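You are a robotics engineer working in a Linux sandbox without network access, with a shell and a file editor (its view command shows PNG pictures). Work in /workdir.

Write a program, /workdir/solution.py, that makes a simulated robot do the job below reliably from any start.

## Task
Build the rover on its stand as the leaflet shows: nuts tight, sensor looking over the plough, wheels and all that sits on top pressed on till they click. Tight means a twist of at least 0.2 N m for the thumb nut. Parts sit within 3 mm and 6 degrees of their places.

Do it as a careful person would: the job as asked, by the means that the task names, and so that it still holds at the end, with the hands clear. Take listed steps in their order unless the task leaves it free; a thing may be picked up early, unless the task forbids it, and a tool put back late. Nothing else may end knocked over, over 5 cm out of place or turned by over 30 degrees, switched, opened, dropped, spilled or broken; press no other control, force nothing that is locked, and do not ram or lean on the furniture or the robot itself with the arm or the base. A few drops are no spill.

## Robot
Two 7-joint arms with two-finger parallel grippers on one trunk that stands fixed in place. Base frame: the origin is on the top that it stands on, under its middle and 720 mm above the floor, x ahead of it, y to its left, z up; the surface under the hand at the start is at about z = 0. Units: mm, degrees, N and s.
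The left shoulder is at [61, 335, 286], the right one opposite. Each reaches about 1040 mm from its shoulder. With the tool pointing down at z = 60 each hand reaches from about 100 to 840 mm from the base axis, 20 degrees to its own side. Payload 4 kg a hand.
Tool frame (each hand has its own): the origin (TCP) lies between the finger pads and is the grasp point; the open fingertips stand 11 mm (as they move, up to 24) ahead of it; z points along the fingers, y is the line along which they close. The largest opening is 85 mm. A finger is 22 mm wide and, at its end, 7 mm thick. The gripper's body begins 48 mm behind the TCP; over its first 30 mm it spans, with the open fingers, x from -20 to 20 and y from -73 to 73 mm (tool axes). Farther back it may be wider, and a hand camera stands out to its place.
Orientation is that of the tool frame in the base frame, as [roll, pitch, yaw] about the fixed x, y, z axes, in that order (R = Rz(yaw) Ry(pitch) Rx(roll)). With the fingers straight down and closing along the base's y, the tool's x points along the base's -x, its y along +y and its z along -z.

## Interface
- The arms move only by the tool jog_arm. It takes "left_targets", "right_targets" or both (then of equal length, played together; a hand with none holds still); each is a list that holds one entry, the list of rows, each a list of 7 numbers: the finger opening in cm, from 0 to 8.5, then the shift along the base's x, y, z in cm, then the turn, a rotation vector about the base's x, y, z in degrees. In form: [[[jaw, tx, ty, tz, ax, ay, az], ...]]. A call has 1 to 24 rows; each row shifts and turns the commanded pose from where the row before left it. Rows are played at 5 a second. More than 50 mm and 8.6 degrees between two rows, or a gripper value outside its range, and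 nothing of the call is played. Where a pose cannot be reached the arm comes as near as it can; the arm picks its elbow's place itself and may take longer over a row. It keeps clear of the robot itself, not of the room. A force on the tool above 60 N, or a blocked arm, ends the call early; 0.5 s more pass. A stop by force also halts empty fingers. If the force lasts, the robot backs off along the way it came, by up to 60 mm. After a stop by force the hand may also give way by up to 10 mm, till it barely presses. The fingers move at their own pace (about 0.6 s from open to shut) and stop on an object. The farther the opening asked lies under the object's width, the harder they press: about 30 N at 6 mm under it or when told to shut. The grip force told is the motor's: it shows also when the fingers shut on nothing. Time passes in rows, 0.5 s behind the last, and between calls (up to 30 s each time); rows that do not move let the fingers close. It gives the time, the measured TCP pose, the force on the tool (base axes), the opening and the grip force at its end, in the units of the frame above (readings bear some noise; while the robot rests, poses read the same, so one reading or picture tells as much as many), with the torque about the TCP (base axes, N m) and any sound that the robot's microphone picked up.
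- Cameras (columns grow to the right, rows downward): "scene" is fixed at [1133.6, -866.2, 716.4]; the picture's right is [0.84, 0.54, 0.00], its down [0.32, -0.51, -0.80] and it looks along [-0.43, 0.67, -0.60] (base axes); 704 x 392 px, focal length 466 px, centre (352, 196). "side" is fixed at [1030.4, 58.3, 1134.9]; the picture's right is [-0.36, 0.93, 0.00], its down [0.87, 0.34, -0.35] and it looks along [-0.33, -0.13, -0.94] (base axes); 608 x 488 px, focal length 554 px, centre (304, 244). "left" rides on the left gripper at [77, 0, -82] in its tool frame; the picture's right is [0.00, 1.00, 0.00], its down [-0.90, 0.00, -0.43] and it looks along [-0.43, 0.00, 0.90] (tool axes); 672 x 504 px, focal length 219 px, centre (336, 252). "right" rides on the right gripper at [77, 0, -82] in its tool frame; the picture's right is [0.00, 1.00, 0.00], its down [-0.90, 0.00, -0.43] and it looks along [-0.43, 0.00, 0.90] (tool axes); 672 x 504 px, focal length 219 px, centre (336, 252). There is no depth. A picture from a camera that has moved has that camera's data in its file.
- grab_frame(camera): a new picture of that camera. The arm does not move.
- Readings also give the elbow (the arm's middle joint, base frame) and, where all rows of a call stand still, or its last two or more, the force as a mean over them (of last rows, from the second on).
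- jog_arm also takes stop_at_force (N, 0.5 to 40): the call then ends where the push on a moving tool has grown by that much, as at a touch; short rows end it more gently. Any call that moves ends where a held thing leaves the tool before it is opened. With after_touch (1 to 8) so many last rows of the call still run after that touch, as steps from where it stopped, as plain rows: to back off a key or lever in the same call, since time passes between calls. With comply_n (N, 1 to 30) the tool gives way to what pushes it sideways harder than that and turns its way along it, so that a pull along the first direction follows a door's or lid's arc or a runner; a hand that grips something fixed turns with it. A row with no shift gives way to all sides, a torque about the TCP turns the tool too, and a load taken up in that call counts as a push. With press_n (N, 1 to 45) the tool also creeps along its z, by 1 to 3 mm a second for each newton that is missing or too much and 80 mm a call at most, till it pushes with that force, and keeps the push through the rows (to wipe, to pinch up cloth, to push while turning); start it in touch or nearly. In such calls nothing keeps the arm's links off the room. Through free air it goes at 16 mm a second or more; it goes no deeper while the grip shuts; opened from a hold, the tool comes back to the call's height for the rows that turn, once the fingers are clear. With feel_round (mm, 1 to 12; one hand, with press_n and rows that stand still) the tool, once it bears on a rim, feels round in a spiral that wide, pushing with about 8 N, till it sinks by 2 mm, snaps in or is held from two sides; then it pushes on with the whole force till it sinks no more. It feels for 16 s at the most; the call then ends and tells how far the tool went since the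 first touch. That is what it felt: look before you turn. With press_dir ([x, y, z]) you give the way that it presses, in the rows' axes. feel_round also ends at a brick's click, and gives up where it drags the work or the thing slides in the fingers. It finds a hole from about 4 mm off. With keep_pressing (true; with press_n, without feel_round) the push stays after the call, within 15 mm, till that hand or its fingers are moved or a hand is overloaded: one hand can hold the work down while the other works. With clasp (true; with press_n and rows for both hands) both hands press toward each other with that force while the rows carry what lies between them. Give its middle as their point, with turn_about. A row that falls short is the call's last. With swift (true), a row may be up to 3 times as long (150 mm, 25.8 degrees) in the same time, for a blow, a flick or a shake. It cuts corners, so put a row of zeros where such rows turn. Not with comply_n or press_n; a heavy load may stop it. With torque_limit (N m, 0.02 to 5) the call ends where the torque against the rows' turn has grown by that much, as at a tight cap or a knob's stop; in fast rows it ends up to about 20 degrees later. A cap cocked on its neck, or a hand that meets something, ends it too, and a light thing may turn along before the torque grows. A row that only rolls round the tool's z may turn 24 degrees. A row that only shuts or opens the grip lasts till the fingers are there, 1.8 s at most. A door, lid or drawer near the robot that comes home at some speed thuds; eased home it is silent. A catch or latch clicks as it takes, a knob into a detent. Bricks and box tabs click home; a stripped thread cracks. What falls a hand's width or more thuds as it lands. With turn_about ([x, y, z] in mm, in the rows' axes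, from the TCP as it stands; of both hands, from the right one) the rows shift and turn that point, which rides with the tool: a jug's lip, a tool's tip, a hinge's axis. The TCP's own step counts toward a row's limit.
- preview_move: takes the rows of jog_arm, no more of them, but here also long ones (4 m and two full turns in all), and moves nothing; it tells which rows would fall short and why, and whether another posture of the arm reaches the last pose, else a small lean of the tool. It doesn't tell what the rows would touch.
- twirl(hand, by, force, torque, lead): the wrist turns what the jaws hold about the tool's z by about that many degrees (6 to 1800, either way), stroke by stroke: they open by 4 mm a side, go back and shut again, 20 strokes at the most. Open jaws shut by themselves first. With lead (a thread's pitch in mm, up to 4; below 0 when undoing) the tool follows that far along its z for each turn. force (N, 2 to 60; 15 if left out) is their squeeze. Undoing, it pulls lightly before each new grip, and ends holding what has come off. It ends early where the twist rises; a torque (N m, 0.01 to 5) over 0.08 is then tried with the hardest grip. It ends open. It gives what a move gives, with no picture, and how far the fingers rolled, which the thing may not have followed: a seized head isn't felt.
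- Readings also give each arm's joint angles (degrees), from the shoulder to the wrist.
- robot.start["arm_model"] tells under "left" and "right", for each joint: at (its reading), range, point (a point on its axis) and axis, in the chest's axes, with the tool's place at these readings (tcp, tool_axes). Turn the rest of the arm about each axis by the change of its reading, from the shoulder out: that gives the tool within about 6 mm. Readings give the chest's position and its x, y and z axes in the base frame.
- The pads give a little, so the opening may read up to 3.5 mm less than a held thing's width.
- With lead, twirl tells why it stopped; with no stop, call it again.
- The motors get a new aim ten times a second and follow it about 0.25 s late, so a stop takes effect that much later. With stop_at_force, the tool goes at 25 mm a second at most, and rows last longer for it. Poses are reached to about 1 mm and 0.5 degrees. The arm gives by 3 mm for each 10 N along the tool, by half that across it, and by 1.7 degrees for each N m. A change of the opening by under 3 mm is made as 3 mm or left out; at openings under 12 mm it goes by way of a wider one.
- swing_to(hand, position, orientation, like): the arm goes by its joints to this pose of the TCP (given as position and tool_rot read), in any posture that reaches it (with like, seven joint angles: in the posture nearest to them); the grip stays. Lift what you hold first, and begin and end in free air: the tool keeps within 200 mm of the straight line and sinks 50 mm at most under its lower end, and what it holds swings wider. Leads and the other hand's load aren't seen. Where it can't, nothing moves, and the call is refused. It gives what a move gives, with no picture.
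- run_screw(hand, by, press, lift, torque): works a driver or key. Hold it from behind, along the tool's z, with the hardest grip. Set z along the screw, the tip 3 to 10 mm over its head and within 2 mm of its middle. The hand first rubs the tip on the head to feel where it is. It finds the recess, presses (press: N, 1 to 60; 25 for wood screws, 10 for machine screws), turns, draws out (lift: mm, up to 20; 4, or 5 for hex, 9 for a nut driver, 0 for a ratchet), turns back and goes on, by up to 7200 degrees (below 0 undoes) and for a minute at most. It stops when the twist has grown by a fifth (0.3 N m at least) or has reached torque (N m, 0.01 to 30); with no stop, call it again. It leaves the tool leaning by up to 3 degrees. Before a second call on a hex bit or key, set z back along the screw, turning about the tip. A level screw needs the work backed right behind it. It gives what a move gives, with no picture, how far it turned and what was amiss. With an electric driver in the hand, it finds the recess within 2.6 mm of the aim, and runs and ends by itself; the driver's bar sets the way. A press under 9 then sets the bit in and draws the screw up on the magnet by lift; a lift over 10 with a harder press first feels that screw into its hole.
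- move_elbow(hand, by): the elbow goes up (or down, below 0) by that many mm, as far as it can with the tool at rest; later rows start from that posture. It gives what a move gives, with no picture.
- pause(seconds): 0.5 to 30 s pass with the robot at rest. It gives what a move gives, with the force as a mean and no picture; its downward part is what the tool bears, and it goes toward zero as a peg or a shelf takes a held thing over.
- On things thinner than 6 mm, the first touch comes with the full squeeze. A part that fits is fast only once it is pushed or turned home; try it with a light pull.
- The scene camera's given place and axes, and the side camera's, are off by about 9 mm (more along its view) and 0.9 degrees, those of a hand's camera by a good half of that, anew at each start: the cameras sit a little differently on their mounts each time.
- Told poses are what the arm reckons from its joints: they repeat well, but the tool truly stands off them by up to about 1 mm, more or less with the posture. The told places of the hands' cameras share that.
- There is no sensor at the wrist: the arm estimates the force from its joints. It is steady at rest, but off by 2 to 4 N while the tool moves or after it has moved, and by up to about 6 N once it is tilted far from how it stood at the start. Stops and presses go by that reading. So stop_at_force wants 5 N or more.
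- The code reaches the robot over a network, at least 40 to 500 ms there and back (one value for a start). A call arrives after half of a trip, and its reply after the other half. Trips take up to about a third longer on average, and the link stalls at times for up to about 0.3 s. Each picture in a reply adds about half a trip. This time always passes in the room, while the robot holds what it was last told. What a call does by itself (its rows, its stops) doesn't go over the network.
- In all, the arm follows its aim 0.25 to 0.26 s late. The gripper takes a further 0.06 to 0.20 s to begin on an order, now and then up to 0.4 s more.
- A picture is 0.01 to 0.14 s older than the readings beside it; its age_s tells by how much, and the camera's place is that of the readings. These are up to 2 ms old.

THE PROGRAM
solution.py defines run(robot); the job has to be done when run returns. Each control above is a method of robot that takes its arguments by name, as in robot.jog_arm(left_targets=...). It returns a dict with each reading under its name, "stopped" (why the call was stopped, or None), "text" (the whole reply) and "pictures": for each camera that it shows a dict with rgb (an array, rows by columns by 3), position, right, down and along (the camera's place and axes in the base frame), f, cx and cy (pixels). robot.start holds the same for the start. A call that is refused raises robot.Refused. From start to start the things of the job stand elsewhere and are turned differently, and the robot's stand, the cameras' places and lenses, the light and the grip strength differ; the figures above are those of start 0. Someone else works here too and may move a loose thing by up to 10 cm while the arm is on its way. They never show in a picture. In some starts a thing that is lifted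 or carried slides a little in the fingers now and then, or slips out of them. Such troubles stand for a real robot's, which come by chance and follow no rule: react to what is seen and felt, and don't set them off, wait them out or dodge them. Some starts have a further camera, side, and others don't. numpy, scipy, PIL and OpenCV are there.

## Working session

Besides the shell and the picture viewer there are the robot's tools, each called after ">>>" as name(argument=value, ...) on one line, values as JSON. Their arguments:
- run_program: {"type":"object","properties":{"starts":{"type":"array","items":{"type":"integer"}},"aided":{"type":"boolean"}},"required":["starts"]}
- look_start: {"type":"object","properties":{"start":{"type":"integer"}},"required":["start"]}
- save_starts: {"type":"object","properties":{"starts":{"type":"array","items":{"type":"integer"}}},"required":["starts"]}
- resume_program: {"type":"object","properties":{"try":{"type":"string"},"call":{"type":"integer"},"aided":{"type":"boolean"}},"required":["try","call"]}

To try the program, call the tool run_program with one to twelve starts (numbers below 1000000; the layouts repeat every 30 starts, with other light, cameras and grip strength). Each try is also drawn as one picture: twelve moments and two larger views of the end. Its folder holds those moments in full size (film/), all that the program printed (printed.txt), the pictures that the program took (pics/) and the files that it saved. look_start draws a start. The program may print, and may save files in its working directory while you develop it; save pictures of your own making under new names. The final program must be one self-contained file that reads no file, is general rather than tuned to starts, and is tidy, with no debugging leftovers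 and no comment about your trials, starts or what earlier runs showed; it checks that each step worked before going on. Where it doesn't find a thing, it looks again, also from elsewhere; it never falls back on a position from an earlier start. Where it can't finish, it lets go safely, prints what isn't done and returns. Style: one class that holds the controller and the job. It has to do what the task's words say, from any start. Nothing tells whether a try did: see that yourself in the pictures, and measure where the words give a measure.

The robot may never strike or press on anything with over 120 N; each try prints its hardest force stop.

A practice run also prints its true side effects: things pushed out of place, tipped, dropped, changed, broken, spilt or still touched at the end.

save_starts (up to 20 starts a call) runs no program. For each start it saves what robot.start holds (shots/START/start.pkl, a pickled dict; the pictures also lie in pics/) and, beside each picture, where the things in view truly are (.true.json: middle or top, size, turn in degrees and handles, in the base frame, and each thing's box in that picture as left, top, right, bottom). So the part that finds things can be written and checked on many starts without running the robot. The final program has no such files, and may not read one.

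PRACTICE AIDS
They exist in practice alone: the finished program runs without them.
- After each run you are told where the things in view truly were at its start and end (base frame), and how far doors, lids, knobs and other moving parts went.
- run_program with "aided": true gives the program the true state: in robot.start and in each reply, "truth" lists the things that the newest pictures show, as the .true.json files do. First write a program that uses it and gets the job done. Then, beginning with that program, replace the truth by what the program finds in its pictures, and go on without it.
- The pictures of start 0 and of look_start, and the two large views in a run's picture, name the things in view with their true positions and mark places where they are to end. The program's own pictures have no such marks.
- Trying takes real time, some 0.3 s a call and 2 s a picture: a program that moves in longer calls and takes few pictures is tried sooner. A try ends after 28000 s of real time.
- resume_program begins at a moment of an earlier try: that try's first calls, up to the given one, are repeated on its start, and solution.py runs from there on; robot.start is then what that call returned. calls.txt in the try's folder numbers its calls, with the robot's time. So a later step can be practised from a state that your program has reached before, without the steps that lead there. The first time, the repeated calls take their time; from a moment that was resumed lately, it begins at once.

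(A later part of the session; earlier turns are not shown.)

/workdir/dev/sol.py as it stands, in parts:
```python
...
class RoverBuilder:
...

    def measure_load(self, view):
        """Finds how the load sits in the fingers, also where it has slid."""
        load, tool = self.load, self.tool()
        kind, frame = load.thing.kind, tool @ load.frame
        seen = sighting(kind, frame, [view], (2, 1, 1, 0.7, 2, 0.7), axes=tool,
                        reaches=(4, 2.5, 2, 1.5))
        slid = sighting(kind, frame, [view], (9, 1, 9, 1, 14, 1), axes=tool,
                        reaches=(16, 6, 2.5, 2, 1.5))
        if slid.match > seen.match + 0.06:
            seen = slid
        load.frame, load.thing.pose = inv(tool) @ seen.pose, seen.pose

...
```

View /workdir/tmp/a.jpg

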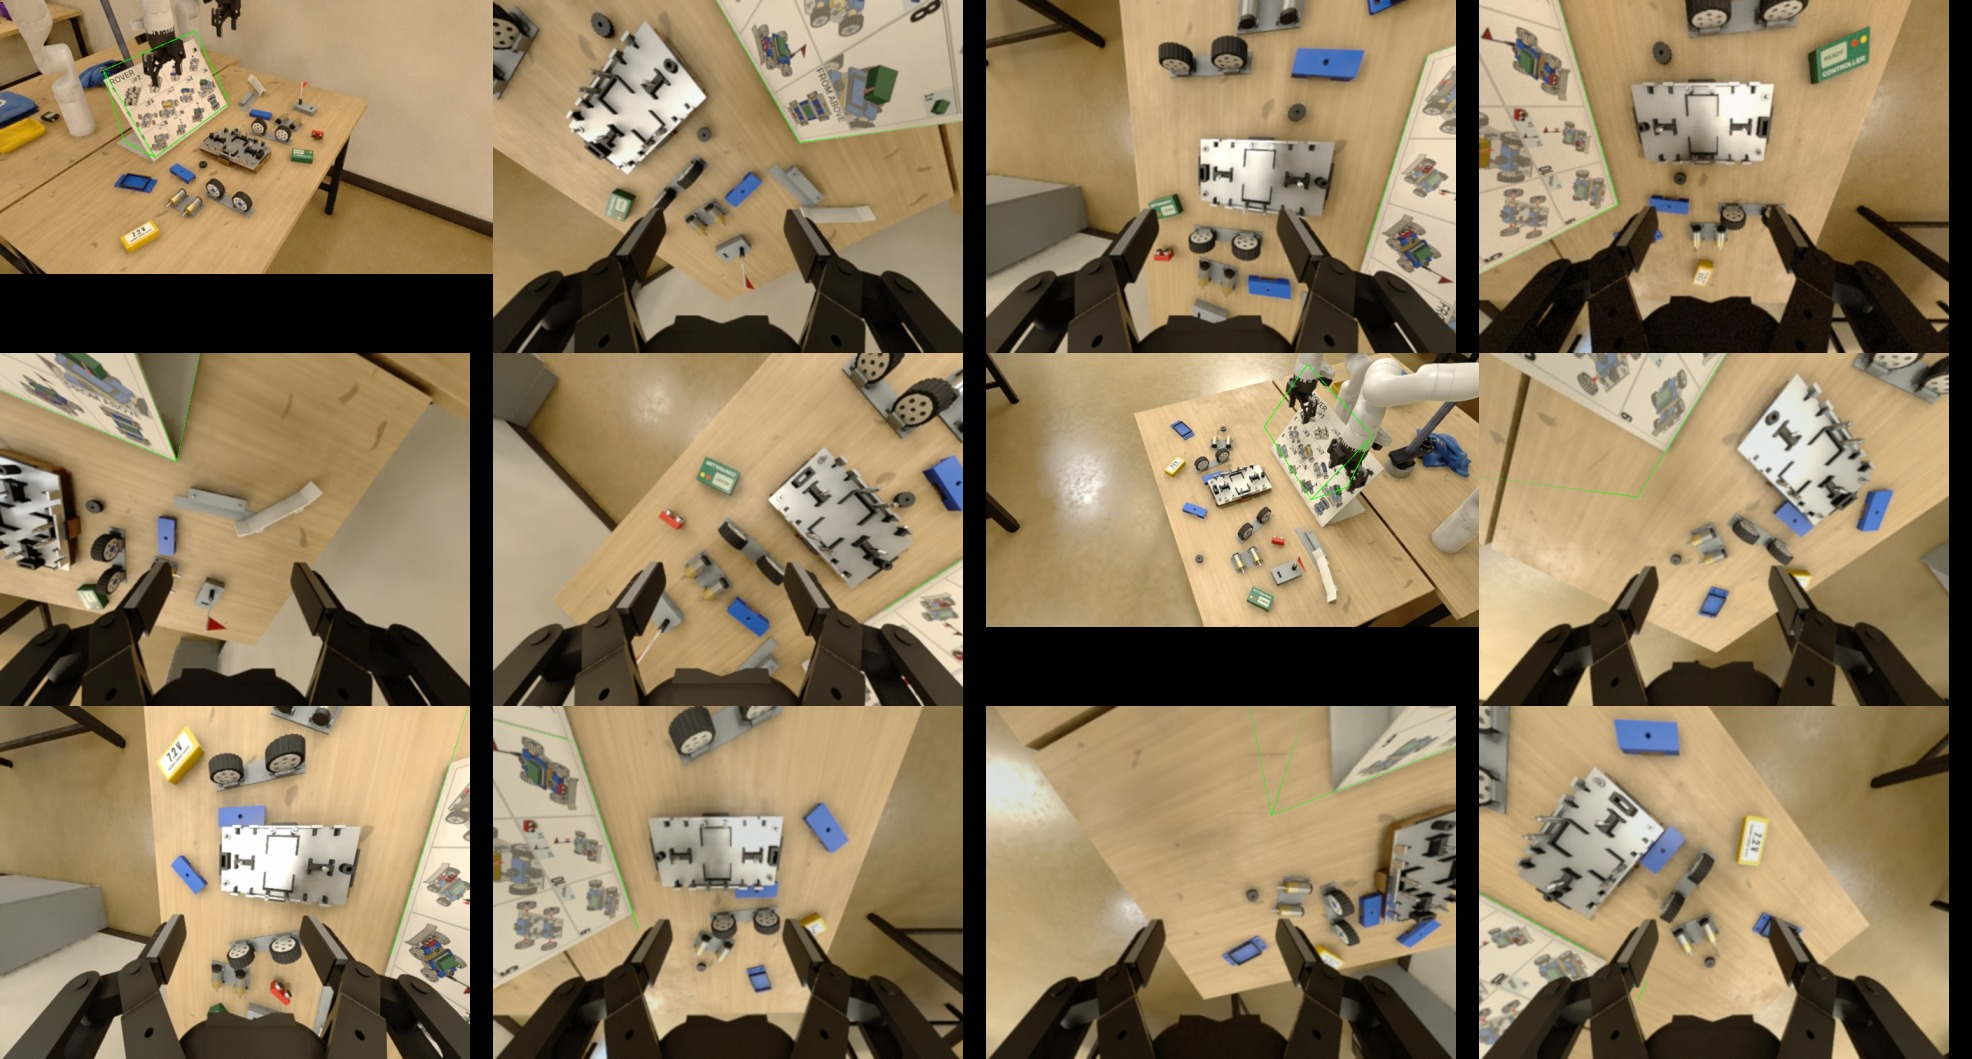

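```bash
cd /workdir; ls runs/014_start7/pics | grep png | tr '\n' ' '; echo; ls runs/014_start8/pics | grep png | tr '\n' ' '; grep -c grab runs/014_start7/calls.txt; sed -n '40,44p' runs/014_start7/calls.txt; df -h /workdir /tmp | cat; du -sh runs; free -m;  sed -e 's/measure_load/L/; s/stopped in row//; s/jog_arm //; s/^ *//' runs/014_start8/log.txt | grep -E '^(@|#|>|!)' | cut -c1-125 | head -70
```

```text
000_left.png 000_right.png 000_scene.png 000_side.png 004_left.png 007_left.png 009_left.png 012_left.png 014_left.png 017_left.png 021_right.png 023_right.png 026_right.png 028_right.png 031_right.png 036_left.png 051_left.png 055_left.png 063_left.png 065_left.png 068_left.png 076_left.png 078_left.png 081_left.png 089_left.png 093_left.png 098_right.png 112_right.png 115_right.png 122_right.png 126_right.png 130_right.png 143_right.png 146_right.png 152_right.png 156_right.png 161_left.png 174_left.png 178_left.png 183_left.png 187_left.png 192_right.png 205_right.png 208_right.png 214_right.png 218_right.png 221_right.png 233_right.png 237_right.png 242_right.png 246_right.png 249_right.png 262_right.png 265_right.png 271_right.png 286_right.png 290_right.png 302_right.png 311_right.png 323_right.png 326_right.png 331_right.png 346_right.png 349_right.png 362_right.png 365_right.png 371_right.png 375_right.png 378_right.png 382_right.png 384_right.png 386_right.png 389_right.png 391_right.png 393_right.png 395_right.png 397_right.png 400_left.png 402_left.png 404_left.png 406_left.png 408_left.png 410_left.png 412_left.png 414_left.png 417_left.png 419_left.png 421_left.png 423_left.png 426_right.png 428_right.png 430_right.png 432_right.png 434_right.png 437_right.png 450_right.png 453_right.png 459_right.png 463_right.png 466_right.png 468_right.png 470_right.png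 473_right.png 486_right.png 489_right.png 495_right.png 499_right.png 503_left.png 515_left.png 523_left.png 535_left.png 538_left.png 544_left.png 548_left.png 552_right.png 565_right.png 568_right.png 574_right.png 578_right.png 581_right.png 592_right.png 595_right.png 602_right.png 606_right.png 610_left.png 620_left.png 623_left.png 629_left.png 633_left.png 636_left.png 649_left.png 658_right.png 670_right.png 673_right.png 680_right.png 682_right.png 685_right.png 691_right.png 693_right.png 696_right.png 702_right.png 704_right.png 707_right.png 713_right.png 
000_left.png 000_right.png 000_scene.png 000_side.png 004_left.png 007_left.png 009_left.png 012_left.png 014_left.png 017_left.png 021_right.png 023_right.png 026_right.png 028_right.png 031_right.png 035_right.png 048_right.png 052_right.png 058_right.png 063_right.png 068_left.png 082_left.png 086_left.png 093_left.png 097_left.png 103_right.png 116_right.png 120_right.png 123_right.png 127_right.png 131_right.png 144_right.png 147_right.png 155_right.png 159_right.png 162_right.png 175_right.png 179_right.png 184_right.png 188_right.png 193_left.png 206_left.png 209_left.png 214_left.png 219_left.png 223_right.png 236_right.png 239_right.png 246_right.png 261_right.png 265_right.png 277_right.png 286_right.png 298_right.png 301_right.png 306_right.png 321_right.png 325_left.png 336_left.png 339_left.png 345_left.png 349_left.png 353_right.png 366_right.png 369_right.png 375_right.png 379_right.png 382_right.png 393_right.png 397_right.png 403_right.png 407_right.png 410_right.png 422_right.png 426_right.png 432_right.png 436_right.png 439_right.png 451_right.png 454_right.png 461_right.png 465_right.png 477_left.png 488_left.png 491_left.png 497_left.png 499_left.png 503_left.png 507_left.png 509_left.png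 512_left.png 518_left.png 520_left.png 523_left.png 530_left.png 140
40 104.5 s grab_frame
41 105.9 s jog_arm
42 108.6 s jog_arm
43 108.9 s grab_frame
44 110.2 s jog_arm
Filesystem      Size  Used Avail Use% Mounted on
/dev/vda        252G  2.4G   79G   3% /
/dev/vda        252G  2.4G   79G   3% /
779M	runs
               total        used        free      shared  buff/cache   available
Mem:            3984         326        3573          13         307        3658
Swap:              0           0           0
@24 t42.2 motor: motor from [ 678.1 -442.4   16.7] to [ 529.7 -182.3   42.7] right cost 2 lean 0/0 w25 open 41/41 SEAT
#45 t107.5 {'stop_at_force': 6} off [-1.1 1.1 -0.1|0.0 -0.1 0.0] F [1.6, -0.2, 1.8] w 24.5  13 (right hand): the force on the
@50 t111.9 motor: motor from [611.7 113.   16.2] to [ 529.6 -119.3   42.7] left cost 2 lean 0/0 w25 open 41/41 SEAT
#73 t154.4 {'stop_at_force': 6} off [-0.1 0.5 15.9|-0.3 -0.4 0.1] F [1.4, 1.2, 0.4] w 24.5  8 (left hand): the force on the t
#74 t165.8 {'press_n': 10, 'feel_round': 3} off [-0.3 1.1 -0.6|-0.1 -0.3 0.8] F [1.9, 0.9, 0.5] w 24.5  6 (left hand): it san
@79 t170.3 motor: motor from [ 618.6 -450.5   16.5] to [ 653.7 -182.1   42.7] right cost 2 lean 0/0 w25 open 41/41 SEAT
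@105 t214.2 motor: motor from [558.9 141.9  16.1] to [ 653.6 -119.1   42.7] right cost 4 lean 0/0 w25 open 41/41 SEAT
#127 t244.9 {'stop_at_force': 6} off [-1.2 0.6 17.1|-0.3 -0.3 0.5] F [-0.7, -0.5, 1.5] w 24.5  6 (right hand): the force on t
#128 t256.3 {'press_n': 10, 'feel_round': 3} off [0.3 1.5 1.2|3.5 0.1 -0.0] F [-0.7, 1.6, 3.2] w 24.5  6 (right hand): it san
@133 t260.7 clamp: clamp from [ 508.  -494.6   -0.3] to [ 529.6 -150.8   45. ] right cost 4 lean 0/0 w34 open 50/50 SEAT
@160 t295.7 clamp: clamp from [725.8 327.5  -0. ] to [ 653.6 -150.6   45. ] left cost 11 lean 24/24 w34 open 50/50 SEAT
@188 t343.2 nut: nut from [ 438.3 -251.7   -0.1] to [ 529.6 -150.8   63. ] right cost 0 lean 0/0 w28 open 44/44 SEAT
#211 t377.4 {'stop_at_force': 6} off [-0.2 -1.1 9.5|0.2 0.2 0.1] F [-1.6, 0.9, 0.9] w 28.1  7 (right hand): the force on the 
#212 t384.8 {'press_n': 10, 'feel_round': 3} off [-2.3 -1.5 4.1|0.7 -1.3 0.8] F [-1.1, 0.9, 1.2] w 27.7  6 (right hand): it s
#218 t438.1 twirl {'by': 720} off [528.3, -150.5, 93.6] F [-1.3, 0.6, -1.1] w 41.8 None  720.0
#219 t496.1 twirl {'by': 720} off [528.2, -149.5, 92.6] F [-1.8, 1.1, -1.7] w 41.8 None  720.0
#220 t554.3 twirl {'by': 720} off [528.3, -149.8, 91.3] F [-1.9, 1.2, -2.2] w 41.8 None  720.0
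#221 t575.4 twirl {'by': 720} off [528.6, -149.3, 91.7] F [-1.9, 1.7, -0.8] w 41.8 the twist at the wrist rose to the torque 
@225 t579.8 nut: nut from [ 764.7 -553.8    0.3] to [500.    9.3   0. ] right cost 4 lean 12/12 w28 open 44/44 TABLE
#243 t612.5 {'stop_at_force': 5} off [0.2 0.3 1.1|-0.3 0.0 0.3] F [-0.3, 0.1, 0.4] w 28.1  6 (right hand): the force on the  
@245 t615.4 nut: nut from [500.    9.3   0. ] to [ 653.6 -150.6   63. ] right cost 0 lean 0/0 w28 open 44/44 SEAT
#267 t647.4 {'stop_at_force': 6} off [-1.0 -0.2 5.0|0.0 -0.2 -0.4] F [-1.3, 1.0, 0.7] w 28.1  9 (right hand): the force on th
#273 t711.2 twirl {'by': 720} off [652.3, -149.9, 94.9] F [-2.7, -0.2, -0.3] w 41.8 None  720.0
#274 t770.1 twirl {'by': 720} off [652.0, -149.2, 93.4] F [-1.6, 1.0, -0.4] w 41.8 None  720.0
#275 t830.1 twirl {'by': 720} off [653.4, -150.6, 90.7] F [-1.1, 1.4, 0.3] w 41.8 None  720.0
#276 t842.7 twirl {'by': 720} off [653.0, -150.5, 90.6] F [-1.3, 1.0, -2.5] w 41.8 the twist at the wrist rose to the torque 
@280 t847.1 wheel: wheel from [638.4  -5.   32.7] to [529.5 -76.9  42.7] left cost 6 lean 0/0 w57.6 open 73.6/73.6 SEAT
#301 t889.8 {'stop_at_force': 6} off [2.0 4.0 -0.3|-0.1 -0.1 -1.3] F [2.0, 0.7, 0.0] w 57.6  11 (left hand): the force on the
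#302 t896.1 {'press_n': 25, 'feel_round': 3} off [-0.3 1.3 0.0|0.3 1.5 -0.1] F [0.7, 1.9, -1.3] w 57.6  6 (left hand): it san
@307 t900.3 wheel: wheel from [ 573.3 -317.4   33. ] to [ 529.7 -224.7   42.7] right cost 6 lean 0/0 w57.6 open 73.6/73.6 SEA
#330 t935.4 {'stop_at_force': 6} off [-1.2 -2.0 -0.4|-0.0 -0.0 0.1] F [-1.4, -1.2, 0.1] w 57.6  12 (right hand): the force on
#331 t942.9 {'press_n': 25, 'feel_round': 3} off [-1.5 -0.2 0.1|-0.6 0.9 -0.7] F [0.4, 0.5, -0.3] w 57.6  6 (right hand): it 
@336 t947.1 wheel: wheel from [ 479.7 -328.    32.4] to [ 653.7 -224.5   42.7] right cost 6 lean 0/0 w57.6 open 73.6/73.6 SEA
#357 t976.9 {'stop_at_force': 6} off [-0.8 -2.0 -0.3|0.2 0.2 -0.9] F [-2.5, -1.9, -1.0] w 57.6  11 (right hand): the force on
#358 t989.7 {'press_n': 25, 'feel_round': 3} off [1.0 0.9 -0.0|-0.7 1.2 0.2] F [-2.3, -1.3, -0.5] w 57.6  6 (right hand): it 
@363 t994.0 wheel: wheel from [726.9  28.7  32.6] to [653.5 -76.7  42.7] right cost 9 lean 15/0 w57.6 open 73.6/73.6 SEAT
#385 t1030.8 {'stop_at_force': 6} off [-1.8 2.6 -0.2|-0.0 0.4 0.6] F [-0.1, 3.6, -0.1] w 57.6  12 (right hand): the force on 
#386 t1038.2 {'press_n': 25, 'feel_round': 3} off [-0.2 0.4 -0.2|0.1 -1.0 0.4] F [-0.7, 2.4, -1.1] w 57.6  6 (right hand): it
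@391 t1042.8 battery: battery from [ 325.2 -481.8   -0.6] to [ 591.6 -150.7   30.6] right cost 8 lean 12/12 w44 open 60/50 SE
#413 t1076.9 {'stop_at_force': 6} off [0.4 0.2 10.2|0.0 -0.6 -0.3] F [0.3, 0.2, -2.5] w 43.9  6 (right hand): the force on th
#414 t1084.4 {'press_n': 10, 'feel_round': 3} off [-0.3 2.5 -1.7|2.2 -0.4 -0.1] F [-1.7, -0.3, -0.6] w 43.9  6 (right hand): 
>>> 419 deck: no way was found to bring a deck to its seat
>>> 420 deck: no way was found to bring a deck to its seat
>>> 421 deck: no way was found to bring a deck to its seat
>>> 422 deck: no way was found to bring a deck to its seat
>>> 423 deck: no way was found to bring a deck to its seat
>>> 424 deck: no way was found to bring a deck to its seat
>>> 425 deck: no way was found to bring a deck to its seat
@426 t1122.2 controller: controller from [709.9 211.5  -0.6] to [ 591.6 -150.7   72.6] left cost 4 lean 12/12 w46 open 62/62 
#449 t1190.8 {'press_n': 25, 'feel_round': 3} off [0.0 -5.0 -18.4|-1.3 -0.2 -1.4] F [3.1, 0.6, 6.7] w 46.1 None  
#458 t1216.2 {'press_n': 25, 'feel_round': 3} off [1.7 -5.1 -17.7|-0.8 -0.1 -0.7] F [4.2, 0.6, 4.5] w 46.1 None  
#469 t1243.5 {'press_n': 25, 'feel_round': 3} off [0.4 -5.0 -17.5|-0.8 -0.2 -1.1] F [2.8, 0.4, 5.7] w 46.1 None  
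#480 t1270.1 {'press_n': 25, 'feel_round': 3} off [2.3 -3.8 -17.3|-0.3 -0.2 -0.0] F [4.3, 1.7, 6.2] w 46.1 None  
>>> 482 controller: the controller doesn't go into its seat
>>> 482 built 13 t 1271.5 real 1429 cpu 89 MB 387
```

```bash
cd /workdir; ls; wc -l src/*.py dev/*.py; cat mk.sh; cat src/s1_geometry.py
```

```text
dev
mk.sh
mont.py
pics
runs
shots
solution.py
src
start0
tab.py
tmp
   180 src/s1_geometry.py
   180 src/s2_parts.py
   144 src/s3_vision.py
   246 src/s4_search.py
   190 src/s5_plan.py
   483 src/s6_job.py
    46 dev/L.py
    45 dev/ba.py
    90 dev/base.py
    20 dev/e1.py
    17 dev/e2.py
    42 dev/e3.py
    28 dev/e4.py
    36 dev/e5.py
    26 dev/e6.py
    26 dev/e7.py
    40 dev/e8.py
    18 dev/e9.py
    31 dev/fit2.py
    17 dev/fit3.py
    50 dev/fitm.py
    51 dev/geom.py
    19 dev/leaf.py
    13 dev/rep.py
    27 dev/sharp.py
  1423 dev/sol.py
    18 dev/t1.py
    17 dev/t10.py
    19 dev/t11.py
     6 dev/t2.py
    30 dev/t3.py
    13 dev/t4.py
    19 dev/t5.py
    12 dev/t6.py
    25 dev/t7.py
    19 dev/t8.py
     5 dev/t9.py
    45 dev/u.py
    81 dev/wrap.py
  3797 total
#!/bin/bash
cd /workdir; cat src/s*.py "$@" > solution.py; python -c "import solution" ; rm -f log.txt
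"""Builds the rover on its stand, step by step as the leaflet shows.

Every thing is modelled as a few coloured convex prisms. The hand cameras find the things by
their colours and measure them by their edges; a planner picks the hand and the grip that suit
both the place where a part lies and its seat. Units are mm, degrees and N; poses are 4 x 4.
"""
from functools import lru_cache
from itertools import product
from types import SimpleNamespace as Record

import cv2
import numpy as np
from numpy.linalg import inv, norm
from scipy.optimize import least_squares
from scipy.spatial.distance import cdist
from scipy.spatial.transform import Rotation

# ---------------------------------------------------------------------------------- geometry

UP = np.array([0.0, 0.0, 1.0])
SIDES = (-1, 1)
BLACK, PALE, BLUE, RED, GREEN, YELLOW, METAL, ANY = range(8)


def altered(record, **changes):
    return Record(**{**vars(record), **changes})


def pose(at=(0, 0, 0), **turns):
    """The frame at a place, turned about its own axes in the order given."""
    frame = np.eye(4)
    for axis, angle in turns.items():
        i, j = ("xyz".index(axis) + np.array([1, 2])) % 3
        c, s = np.cos(np.radians(angle)), np.sin(np.radians(angle))
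        frame[:, [i, j]] = frame[:, [i, j]] @ [[c, -s], [s, c]]
    frame[:3, 3] = at
    return frame


def motion(step):
    """The pose for a shift and a rotation vector."""
    frame = pose(step[:3])
    frame[:3, :3] = Rotation.from_rotvec(step[3:6], degrees=True).as_matrix()
    return frame


def shifted(frame, shift):
    return pose(shift) @ frame


def turned(frame, turn):
    """The pose, turned on the spot by a rotation vector."""
    return motion(np.r_[frame[:3, 3], turn]) @ shifted(frame, -frame[:3, 3])


def turn_of(frame):
    return Rotation.from_matrix(frame[:3, :3]).as_rotvec(degrees=True)


def angle_between(a, b):
    return np.degrees(np.arccos(np.clip(a @ b, -1, 1)))


def carry(frame, points):
    return np.asarray(points, float) @ frame[:3, :3].T + frame[:3, 3]


def unit(vectors):
    return vectors / np.maximum(norm(vectors, axis=-1, keepdims=True), 1e-9)


def span(extent):
    return (-extent, extent) if np.isscalar(extent) else extent


def prism(colour, section, extent, axis=2, smooth=False, solid=True, edged=True):
    """A convex section drawn out along an axis; one that isn't solid only marks its far rim."""
    corners = np.array([np.roll([a, b, c], axis + 1) for c in span(extent) for a, b in section])
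    return Record(colour=colour, corners=corners * 1.0, smooth=smooth, solid=solid, edged=edged)


def box(colour, x, y, z, **options):
    (x0, x1), (y0, y1) = span(x), span(y)
    return prism(colour, [(x0, y0), (x1, y0), (x1, y1), (x0, y1)], z, **options)


def rod(colour, radius, extent, at=(0, 0), **options):
    count = 8 if radius < 5 else 14 if radius < 10 else 24
    angles = (np.arange(count) + 0.5) * 2 * np.pi / count
    radius *= np.pi / count / np.sin(np.pi / count)
    section = np.c_[np.cos(angles), np.sin(angles)] * radius + at
    return prism(colour, section, extent, smooth=True, **options)


def hole(radius, level, at=(0, 0), facing=1, axis=2):
    return rod(ANY, radius, (level - facing, level), at, axis=axis, solid=False)


def faces_of(corners):
    """The outward planes of a prism: its sides, then its two ends."""
    count = len(corners) // 2
    axis, rim = corners[count] - corners[0], corners[:count]
    normals = unit(np.vstack([np.cross(np.roll(rim, -1, 0) - rim, axis), axis, axis]))
    origins = np.vstack([rim, corners[0], corners[count]])
    normals *= np.sign(((origins - corners.mean(0)) * normals).sum(1))[:, None]
    return np.c_[normals, -(normals * origins).sum(1)]


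def bulk_of(prisms):
    """What the tests for touching and hiding need of some prisms."""
    faces = [faces_of(p.corners) for p in prisms if p.solid]
    corners = np.vstack([p.corners for p in prisms])
    middle = (corners.min(0) + corners.max(0)) / 2
    return Record(prisms=prisms, walls=np.vstack(faces), corners=corners, middle=middle,
                  firsts=np.cumsum([0] + [len(f) for f in faces[:-1]]),
                  radius=norm(corners - middle, axis=1).max())


def distance_to(shape, points):
    """How far points lie outside a shape; inside it is below zero."""
    heights = shape.walls[:, :3] @ points.T + shape.walls[:, 3:]
    return np.min([part.max(0) for part in np.split(heights, shape.firsts[1:])], 0)


def hidden_by(shape, eye, points):
    start = (shape.walls[:, :3] @ eye + shape.walls[:, 3] + 0.05).astype("f4")
    end = (points @ shape.walls[:, :3].T + shape.walls[:, 3] + 0.05).astype("f4")
    with np.errstate(all="ignore"):
        crossing = start / (start - end)
    enters = np.where(start > 0, np.where(end > 0, 2, crossing), 0)
    leaves = np.where((start <= 0) & (end > 0), crossing, 1)
    return (np.maximum.reduceat(enters, shape.firsts, 1)
            < np.minimum.reduceat(leaves, shape.firsts, 1)).any(1)


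def skin_of(corners, spacing):
    """Points all over a prism, and the number of the face that each lies on."""
    count = len(corners) // 2
    ends = [list(range(count)), list(range(count, 2 * count))]
    sides = [[i, (i + 1) % count, (i + 1) % count + count, i + count] for i in range(count)]
    points, faces = [], []
    for face, ring in enumerate(sides + ends):
        for k in range(1, len(ring) - 1):
            origin = corners[ring[0]]
            legs = corners[ring[k:k + 2]] - origin
            share = norm(np.cross(*legs)) / 2 / spacing ** 2
            number = int(share + len(points) * 0.618 % 1)
            mix = (np.arange(number)[:, None] + len(faces) + 1) * [0.7549, 0.5698] % 1
            points.append(origin + np.where(mix.sum(1, keepdims=True) > 1, 1 - mix, mix) @ legs)
            faces += [face] * number
    return np.vstack(points), faces


def shape_of(prisms, spacing=2.5):
    """Prisms with their edges and with coloured points on their outside."""
    shape = bulk_of(prisms)
    planes, edges, skin = np.empty((0, 4)), [], []
    for p in prisms:
        n, first, faces = len(p.corners) // 2, len(planes), faces_of(p.corners)
        planes = np.vstack([planes, faces])
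        for i in range(n if p.edged else 0):
            j = (i + 1) % n
            kinds = [(i + n, j + n, i, n + 1, True), (i, j, i, n, True),
                     (j, j + n, i, j, not p.smooth)]
            for a, b, f, g, sharp in kinds if p.solid else [(i + n, j + n, n + 1, n + 1, True)]:
                edges.append((p.corners[a], p.corners[b] - p.corners[a],
                              (first + f, first + g), sharp))
        if p.solid:
            points, on = skin_of(p.corners, spacing)
            skin.append(np.c_[points, faces[on, :3], np.full(len(on), p.colour)])
    skin = np.vstack(skin)
    skin = skin[distance_to(shape, skin[:, :3] + 0.2 * skin[:, 3:6]) > 0.1]
    shape.points, shape.normals, shape.colours = skin[:, :3], skin[:, 3:6], skin[:, 6].astype(int)
    shape.starts, shape.runs, shape.between, shape.sharp = map(np.array, zip(*edges))
    shape.planes = planes
    cloud = np.vstack([shape.corners, shape.points])
    shape.cloud = cloud[np.unique(cloud // (2 * spacing), axis=0, return_index=True)[1]]
    return shape
```

```bash
cd /workdir; cat src/s2_parts.py
```

```text
# ------------------------------------------------------------------------------------ things


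def chassis_prisms():
    """The chassis on its stand: origin on the table, x to the front."""
    prisms = [box(PALE, 109.6, 61.7, (26.6, 30.6)), box(ANY, 110, 45, (0, 26), edged=False),
              rod(BLACK, 7.9, (30.6, 50.1), (-98.1, 0)), hole(3.2, 50.1, (-98.1, 0)),
              box(BLACK, (90.4, 106), 15.7, (30.6, 50.1))]
    for s in SIDES:
        prisms += [box(BLACK, (s * 45, s * 79), 4.7, (30.6, 48.2)),
                   rod(METAL, 3, (48.2, 75), (s * 62, 0)),
                   box(BLACK, 25.7, (s * 45.1, s * 47.8), (30.6, 42.4)),
                   box(METAL, 40, (s * 58.4, s * 62), (30.6, 42.2)),
                   rod(METAL, 6.1, (30.6, 34.7), (98.1, s * 44.1)),
                   rod(METAL, 3, (34.7, 46.1), (98.1, s * 44.1)),
                   box(ANY, 21.9, (s * 62.5, s * 66), (0, 31.8), edged=False),
                   box(ANY, (s * 110.2, s * 114.4), 29.9, (0, 31.8), edged=False)]
    for s, t in product(SIDES, SIDES):
        prisms += [box(BLACK, (s * 23.1, s * 25.7), (t * 16.3, t * 45.1), (30.6, 42.4)),
                   rod(METAL, 4.5, (30.6, 66.4), (s * 16, t * 53.1)),
                   rod(METAL, 3, (66.4, 73.1), (s * 16, t * 53.1))]
        for side in SIDES:
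            cradle, wall = s * 62 + side * np.array([[13.1, 17.5], [5.9, 22]])
            prisms += [box(BLACK, cradle, (t * 4.7, t * 12.9), (30.6, 44.4)),
                       box(BLACK, cradle, (t * 48.1, t * 58.2), (30.6, 44.4)),
                       box(METAL, wall, (t * 58.2, t * 62), (30.6, 47.7))]
    return prisms


def clamp_prisms():
    legs = [box(BLUE, (s * 12.9, s * 17), (t * 18.6, t * 44), (0, 10.5))
            for s, t in product(SIDES, SIDES)]
    return [box(BLUE, 17, 44, (10.3, 17.9)), hole(3.8, 17.9)] + legs


def deck_prisms():
    prisms = [box(BLUE, 27.2, 61, (0, 6.2))]
    for s in SIDES:
        prisms += [box(BLACK, (s * 23.8, s * 27.6), 40.8, (6.2, 14.2)),
                   box(BLACK, 27.6, (s * 36.6, s * 40.8), (6.2, 14.2))]
        prisms += [hole(4, level, (s * 16, t * 53.4), facing)
                   for t in SIDES for level, facing in ((6.2, 1), (0, -1))]
    return prisms


def plough_prisms():
    prisms = [box(PALE, 1.9, 58.6, (0, 34.4))]
    for s in SIDES:
        wing = [(-1.9, s * 58.6), (1.9, s * 58.2), (13.3, s * 83.2), (9.9, s * 84.8)]
        prisms += [prism(PALE, wing, (0, 34.4)),
                   box(PALE, (-28.3, -1.5), (s * 34.9, s * 52.9), (14.9, 22.4)),
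                   hole(3.4, 22.4, (-18.8, s * 44)), hole(3.4, 14.9, (-18.8, s * 44), -1)]
    return prisms


SHAPES = {
    "chassis": shape_of(chassis_prisms()),
    "leaflet": shape_of([prism(PALE, [(3, 0), (276, -158), (3, -158)], 210, axis=1)], 7),
    "motor": shape_of([rod(BLACK, 12.5, (-25.8, -20.3), axis=1),
                       rod(METAL, 12.5, (-20.3, 4.8), axis=1),
                       rod(YELLOW, 12.5, (4.8, 25.8), axis=1), rod(ANY, 3.4, (25.8, 31.6), axis=1),
                       rod(METAL, 2, (31.6, 46.1), axis=1)], 2),
    "clamp": shape_of(clamp_prisms()),
    "nut": shape_of([rod(BLACK, 13.7, (4.9, 14.8)), rod(METAL, 7, (0, 4.9)),
                     hole(3.4, 14.8), hole(3.4, 0, facing=-1)], 1.5),
    "wheel": shape_of([rod(BLACK, 28.8, 10.3, axis=1), rod(PALE, 22.3, 11, axis=1),
                       rod(BLUE, 7.6, (11, 12), axis=1), hole(3.4, -11, facing=-1, axis=1)]),
    "battery": shape_of([box(YELLOW, 21.7, 43.6, (0.5, 25.4)), box(PALE, 16, 35.4, (25.4, 26.3))]),
    "deck": shape_of(deck_prisms()),
    "controller": shape_of([box(GREEN, 22.8, 35.7, (0, 24.3)),
                            box(ANY, (-4.6, 17), (-4.8, 30.4), (24.3, 24.6))]),
    "plough": shape_of(plough_prisms()),
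    "mast": shape_of([rod(BLACK, 6.8, (23.3, 49.5)), rod(PALE, 2.1, (49.5, 124)),
                      rod(ANY, 2.8, (8, 23.3), edged=False),
                      prism(RED, [(2, 92), (2, 121.6), (44, 107.5)], 0.6, axis=0)], 1.5),
    "sensor": shape_of([box(RED, 6.7, 21.5, (15.5, 38.1)), box(METAL, 3.3, 9.9, (0, 15.5))]
                       + [rod(METAL, 7.7, (6.7, 13.9), (s * 11.8, 26.5), axis=0) for s in SIDES],
                       2),
    "motor rack": shape_of([box(PALE, 30, 27, (0, 4))]
                           + [box(PALE, (s * 13, s * 16), (t * 18, t * 24), (4, 14))
                              for s, t in product(SIDES, SIDES)]),
    "wheel rack": shape_of([box(PALE, 40, 18, (0, 4)), box(PALE, 24, 12, (4, 10)),
                            box(PALE, 16, 16, (4, 16))]),
    "mast rack": shape_of([box(PALE, (-19, 63), 26, (0, 22.4))]),
    "plough rack": shape_of([box(PALE, (-8, 14), 85, (0, 3.5)), box(PALE, (-30, -8), 54, (0, 18))]
                            + [rod(ANY, 3, (18, 26), (-18.8, s * 44), edged=False) for s in SIDES]),
}


def turns(axis, count):
    return [pose(**{axis: 360 * k / count}) for k in range(count)]


def hold(at, width, bite, cost=0, **closing):
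    """A place to grip a part: the fingers close along the x of a frame there.

    The fingertips reach past that place by the bite.
    """
    return Record(frame=pose(at, **closing), width=width, bite=bite, cost=cost)


def part(seats, entry, holds, rests, alike=(np.eye(4),), way=-UP, clicks=True, racked=0,
         marked=False, slack=0):
    """How a kind of part is handled.

    seats: its poses on the chassis. way, entry: the direction in its own frame and the length
    of the move that puts it there. alike: the turns that leave it the same. rests: the ways in
    which it can lie besides upright. racked: how far a rack lifts it off the table.
    """
    return Record(seats=seats, entry=entry, holds=holds, rests=rests, alike=np.array(alike),
                  way=np.array(way, float), clicks=clicks, racked=racked, marked=marked,
                  slack=slack)


def on_axles(y):
    return [pose((62 * s, y * t, 42.7), z=90 - 90 * t) for s, t in product(SIDES, SIDES)]


OVER, ON_SIDE, ON_END = pose(y=180), pose(y=90), pose(x=90)

# In the order of the leaflet's steps.
PARTS = {
    "motor": part(on_axles(31.5), 18,
                  [hold((0, y, 0), 25, bite, abs(y) / 3 + 9 - bite)
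                   for y in (0, -8, 8) for bite in (9, 5)],
                  [ON_END], turns("y", 24), clicks=False, racked=4),
    "clamp": part([pose((62 * s, 0, 45)) for s in SIDES], 20,
                  [hold((0, y, 14), 34, 9, abs(y) / 8) for y in (0, -22, 22, -38, 38)]
                  + [hold((8, 30 * s, 9), 18, 9, 8, y=90) for s in SIDES],
                  [OVER, ON_SIDE, ON_END], turns("z", 2), clicks=False),
    "nut": part([pose((62 * s, 0, 63)) for s in SIDES], 12, [hold((0, 0, 10), 28, 5.5)],
                [OVER, ON_SIDE], turns("z", 12), clicks=False, slack=6),
    "wheel": part(on_axles(73.9), 15, [hold((0, 0, 0), 57.6, 11), hold((0, 0, 0), 57.6, 5, 3)],
                  [ON_END, pose(x=-90)], turns("y", 24), way=(0, -1, 0), racked=4.5),
    "battery": part([pose((0, 0, 30.6))], 12,
                    [hold((0, y, 20), 44, bite, abs(y) / 5 + (7 - bite) / 2)
                     for y in (0, -28, 28) for bite in (6, 3.5)]
                    + [hold((0, 0, 13), 26, 4, 8, y=90)],
                    [OVER, ON_SIDE, ON_END], turns("z", 2), clicks=False),
    "deck": part([pose((0, 0, 66.4))], 7,
                 [hold((0, y, 8), 55, 5, abs(y) / 8) for y in (0, -22, 22, -45, 45)],
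                 [OVER], turns("z", 2)),
    "controller": part([pose((0, 0, 72.6))], 8,
                       [hold((0, y, 17), 46, 6, abs(y) / 6) for y in (0, -22, 22)]
                       + [hold((0, 0, 12), 24, 4, 8, y=90)],
                       [OVER, ON_SIDE, ON_END], turns("z", 2), marked=True),
    "plough": part([pose((116.9, 0, 19.7))], 12,
                   [hold((0, y, 27), 4, 8, abs(y) / 5) for y in (0, -24, 24)]
                   + [hold((-16, 44 * s, 19), 18, 7, 10, z=90) for s in SIDES],
                   [pose(y=angle) for angle in (-34, -115, 90, 180)], racked=3.5),
    "mast": part([pose((-98.1, 0, 27))], 18,
                 [hold((0, 0, 72), 4, 11), hold((0, 0, 39), 13.6, 8, 1),
                  hold((0, 0, 39), 13.6, 8, 2, z=90), hold((0, 0, 72), 4, 11, 4, z=90)],
                 [pose(y=95), pose(y=-95)], racked=8),
    "sensor": part([pose((98.2, 0, 34.6))], 16,
                   [hold((0, 0, 27), 44, 7, z=90), hold((3.6, 0, 29), 20.6, 6, 3)],
                   [OVER, ON_SIDE, pose(y=-90), ON_END, pose(x=-90)], racked=7),
}


def fingertip(opening):
    """How far the fingertips stand ahead of the TCP."""
    return np.sqrt(57.15 ** 2 - (opening / 2 - 5.7) ** 2) - 32.9


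@lru_cache(maxsize=None)
def gripper(opening):
    """The hand with its camera and wrist, in the tool frame."""
    y, tip = opening / 2, fingertip(opening)
    prisms = [rod(ANY, 46, (-310, -80)), box(ANY, (30, 104), 27, (-150, -70)),
              prism(ANY, [(-48, -16), (-48, 16), (-80, 40), (-80, -40)], 38, axis=1)]
    for s in SIDES:
        pad = [(y, tip), (y + 7, tip), (y + 8, tip - 38), (y, tip - 38)]
        knuckle = [(y + 7, tip - 14), (y + 14, tip - 16), (y + 31, tip - 48), (y + 2, tip - 48)]
        links = [(y + 3, tip - 42), (y + 31, tip - 50), (max(y + 31, 63), tip - 100), (10, -78)]
        prisms += [prism(ANY, np.array(section) * [s, 1], half, axis=0)
                   for section, half in ((pad, 11), (knuckle, 13), (links, 20))]
    return bulk_of(prisms)
```

```bash
cd /workdir; cat src/s5_plan.py
```

```text
# ---------------------------------------------------------------------------------- planning

HANDS = {"left": 1, "right": -1}
OTHER = {"left": "right", "right": "left"}
LINKS = (420.8, 314.3, 309.5)
WIDE, HOVER, STEEPEST = 85, 75, 53


def pointing_down(at, yaw):
    return pose(at, z=yaw, y=180)


def shoulder_of(hand):
    return np.array([60, 330 * HANDS[hand], 285.8])


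def parking(hand):
    return pointing_down((370, 380 * HANDS[hand], 330), 90 * HANDS[hand])


def senses_of(hand):
    side = HANDS[hand]
    return np.array([-side, 1, side, 1, side, 1, side])


def wrist_of(hand, tool):
    """The wrist, from the shoulder."""
    return carry(tool, -LINKS[2] * UP) - shoulder_of(hand)


def lean_of(tool):
    return angle_between(tool[:3, 2], -UP)


def joints_for(hand, tool):
    """The joint angles that give a tool pose with the elbow at its highest, or None."""
    upper, fore, _ = LINKS
    wrist = wrist_of(hand, tool)
    if not 270 < norm(wrist) < 724 or wrist[0] < 70:
        return None
    bend = np.arccos((wrist @ wrist - upper ** 2 - fore ** 2) / (2 * upper * fore))
    dip = np.arccos(unit(wrist)[2]) - np.arctan2(fore * np.sin(bend), upper + fore * np.cos(bend))
    heading, dip, bend = np.degrees([np.arctan2(wrist[1], wrist[0]), dip, bend])
    rest = pose(y=-dip - bend, z=-heading) @ tool
    twist = np.degrees(np.arctan(rest[1, 2] / (rest[0, 2] + 1e-9)))
    rest = pose(z=-twist) @ rest
    nod, roll = np.degrees(np.arctan2([rest[0, 2], -rest[1, 0]], [rest[2, 2], -rest[1, 1]]))
    if abs(nod) > 112 or abs(roll) > 165:
        return None
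    return senses_of(hand) * [heading, dip, 0, bend, twist, nod, roll]


def arm_of(hand, joints):
    """Points along an arm, and its tool's pose."""
    angles, frame, points = senses_of(hand) * joints, pose(shoulder_of(hand)), []
    for k, length in enumerate(LINKS):
        frame = frame @ pose(z=angles[2 * k], y=angles[2 * k + 1]) @ pose(length * UP)
        points.append(carry(frame, np.outer(np.arange(-9, 1) * length / 10, UP)))
    return np.vstack(points), frame @ pose(z=angles[6] + 180)


def room_of(things):
    """What the arms have to keep clear of."""
    cloud = np.vstack([carry(t.pose, SHAPES[t.kind].cloud) for t in things] + [np.empty((0, 3))])
    middle = sum(t.pose[1, 3] for t in things if t.kind == "chassis")
    return Record(things=things, cloud=cloud, tall=cloud[cloud[:, 2] > 110][::2], known={},
                  sides=(min(middle - 660, -400), max(middle + 660, 400)),
                  arms={hand: arm_of(hand, joints_for(hand, parking(hand)))[0] for hand in HANDS})


def gap_to(shape, points, reach=40):
    near = ((points > shape.corners.min(0) - reach) & (points < shape.corners.max(0) + reach))
    return distance_to(shape, points[near.all(1)]).min(initial=reach)


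def swept(points, direction, lengths):
    return np.vstack([points + length * direction for length in lengths])


def arm_margin(room, hand, points):
    """By how much an arm clears tall things, the other arm and the room beside the table."""
    return min(cdist(points[:-2], room.tall).min(initial=999) - 70,
               cdist(points, room.arms[OTHER[hand]]).min() - 190,
               points[:, 1].min() - room.sides[0], room.sides[1] - points[:, 1].max())


def reach_for(room, hand, tool):
    """The posture in which a hand works at a tool pose, with its cost; or None."""
    raised = [shifted(tool, HOVER * way) for way in (UP, -tool[:3, 2])]
    joints = joints_for(hand, tool)
    if joints is None or any(joints_for(hand, frame) is None for frame in raised):
        return None
    margin = arm_margin(room, hand, arm_of(hand, joints)[0])
    cost = (5 * ramp(norm(wrist_of(hand, tool)), 680, 724) + 2 * ramp(abs(joints[5]), 18, 5)
            + 3 * ramp(margin, 25, 0))
    return Record(joints=joints, cost=cost) if margin > 0 else None


def fingers_for(room, tool, width):
    """The opening and the sideways shift with which the fingers best get to a grip; or None."""
    def gap_of(opening, shift, points):
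        hand = gripper(round(opening))
        floor = carry(tool @ pose((0, shift, 0)), hand.corners)[:, 2].min()
        return gap_to(hand, points - [0, shift, 0], 6) if floor > 1 else -1

    points, choices = carry(inv(tool), room.cloud), []
    points = points[(abs(points[:, :2]) < 130).all(1)]
    shut = gap_of(width, 0, swept(points, -tool[2, :3], (0, 10, 25, 45)))
    points = swept(points, UP, (0, 8, 20, 45))
    for spare, shift in ((16, 0), (10, 0), (6, 0), (8, 3), (8, -3)) if shut > 0 else ():
        opening = max(12, width + spare)
        gap = min(shut, gap_of(opening, shift, points))
        cost = 8 * ramp(gap, 5, 0) ** 2 + 6 * ramp(spare / 2 - abs(shift), 7, 0) ** 2
        if gap > 0:
            choices.append(Record(opening=opening, shift=shift, cost=cost))
    return cheapest(choices)


def cheapest(choices):
    return min(filter(None, choices), key=lambda choice: choice.cost, default=None)


def access(room, hand, tool, width):
    """How a hand gets to a grip and away from it, with the cost; or None."""
    key = (np.round(tool, 2) + 0.0).tobytes()
    if (key, hand) not in room.known:
        room.known[key, hand] = reach_for(room, hand, tool)
    arm = room.known[key, hand]
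    if arm and (key, width) not in room.known:
        room.known[key, width] = fingers_for(room, tool, width)
    fingers = arm and room.known[key, width]
    return fingers and altered(fingers, joints=arm.joints, cost=arm.cost + fingers.cost)


def grips_for(thing):
    """The ways to take a thing from above as it lies: tool poses in its own frame."""
    traits = PARTS[thing.kind]
    for turn, spot in product(traits.alike, traits.holds):
        frame = thing.pose @ turn @ spot.frame
        if abs(frame[2, 0]) > 0.65:
            continue
        down = unit(frame[:3, 0] * frame[2, 0] - UP)
        bite = min(spot.bite, frame[2, 3] - 2)
        for side, tilt in product(SIDES, (0, -12, 12, -24, 24, -35, 35, -45, 45)):
            tool, closing = frame.copy(), side * frame[:3, 0]
            tool[:3, :3] = np.c_[np.cross(closing, down), closing, down]
            sine, cosine = -np.sin(np.radians(tilt)), np.cos(np.radians(tilt))
            x = 11 * np.clip(sine / 0.6, -1, 1) - bite * sine
            z = fingertip(spot.width) - (bite - (11 * np.sign(sine) - x) * sine) / cosine
            tool = tool @ pose(y=tilt) @ pose((-x, 0, -z))
            if lean_of(tool) < STEEPEST:
                yield Record(frame=inv(thing.pose) @ tool, width=spot.width,
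                             cost=spot.cost + (lean_of(tool) / 16) ** 2 + 4 * abs(closing[2]))


def suits(shape, grip):
    """Whether the hand gets to a grip without touching the rest of the part."""
    points = swept(carry(inv(grip.frame), shape.cloud), UP, (0, 10, 25, 45))
    return gap_to(gripper(round(grip.width + 5)), points) > 0.5


def plan_move(room, thing, goal, steepest=STEEPEST, limit=60):
    """The cheapest way to bring a thing to a pose in one grip, or None."""
    best, shape, ends = None, SHAPES[thing.kind], goal @ PARTS[thing.kind].alike
    for grip in sorted(grips_for(thing), key=lambda g: g.cost):
        leans = np.degrees(np.arccos(-(ends @ grip.frame)[:, 2, 2].clip(-1, 1)))
        costs = np.where(leans < steepest, grip.cost + (leans / 12) ** 2, np.inf)
        if costs.min() >= limit or not suits(shape, grip):
            continue
        for hand in HANDS:
            take = access(room, hand, thing.pose @ grip.frame, grip.width)
            for k in np.argsort(costs) if take else ():
                if costs[k] + take.cost >= limit:
                    break
                put = access(room, hand, ends[k] @ grip.frame, grip.width)
                if put:
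                    cost = costs[k] + take.cost + put.cost + max(abs(put.joints - take.joints)) / 70
                    if cost < limit:
                        limit = cost
                        best = Record(thing=thing, hand=hand, grip=grip, take=take, put=put,
                                      goal=ends[k], cost=cost)
    return best


def crowds(other, kind, frames, margin):
    """Whether a thing comes nearer than the margin to a part in any of these poses."""
    shape, cloud = SHAPES[kind], carry(other.pose, SHAPES[other.kind].cloud)
    return any(gap_to(shape, carry(inv(frame), cloud), margin + 1) < margin for frame in frames)
```

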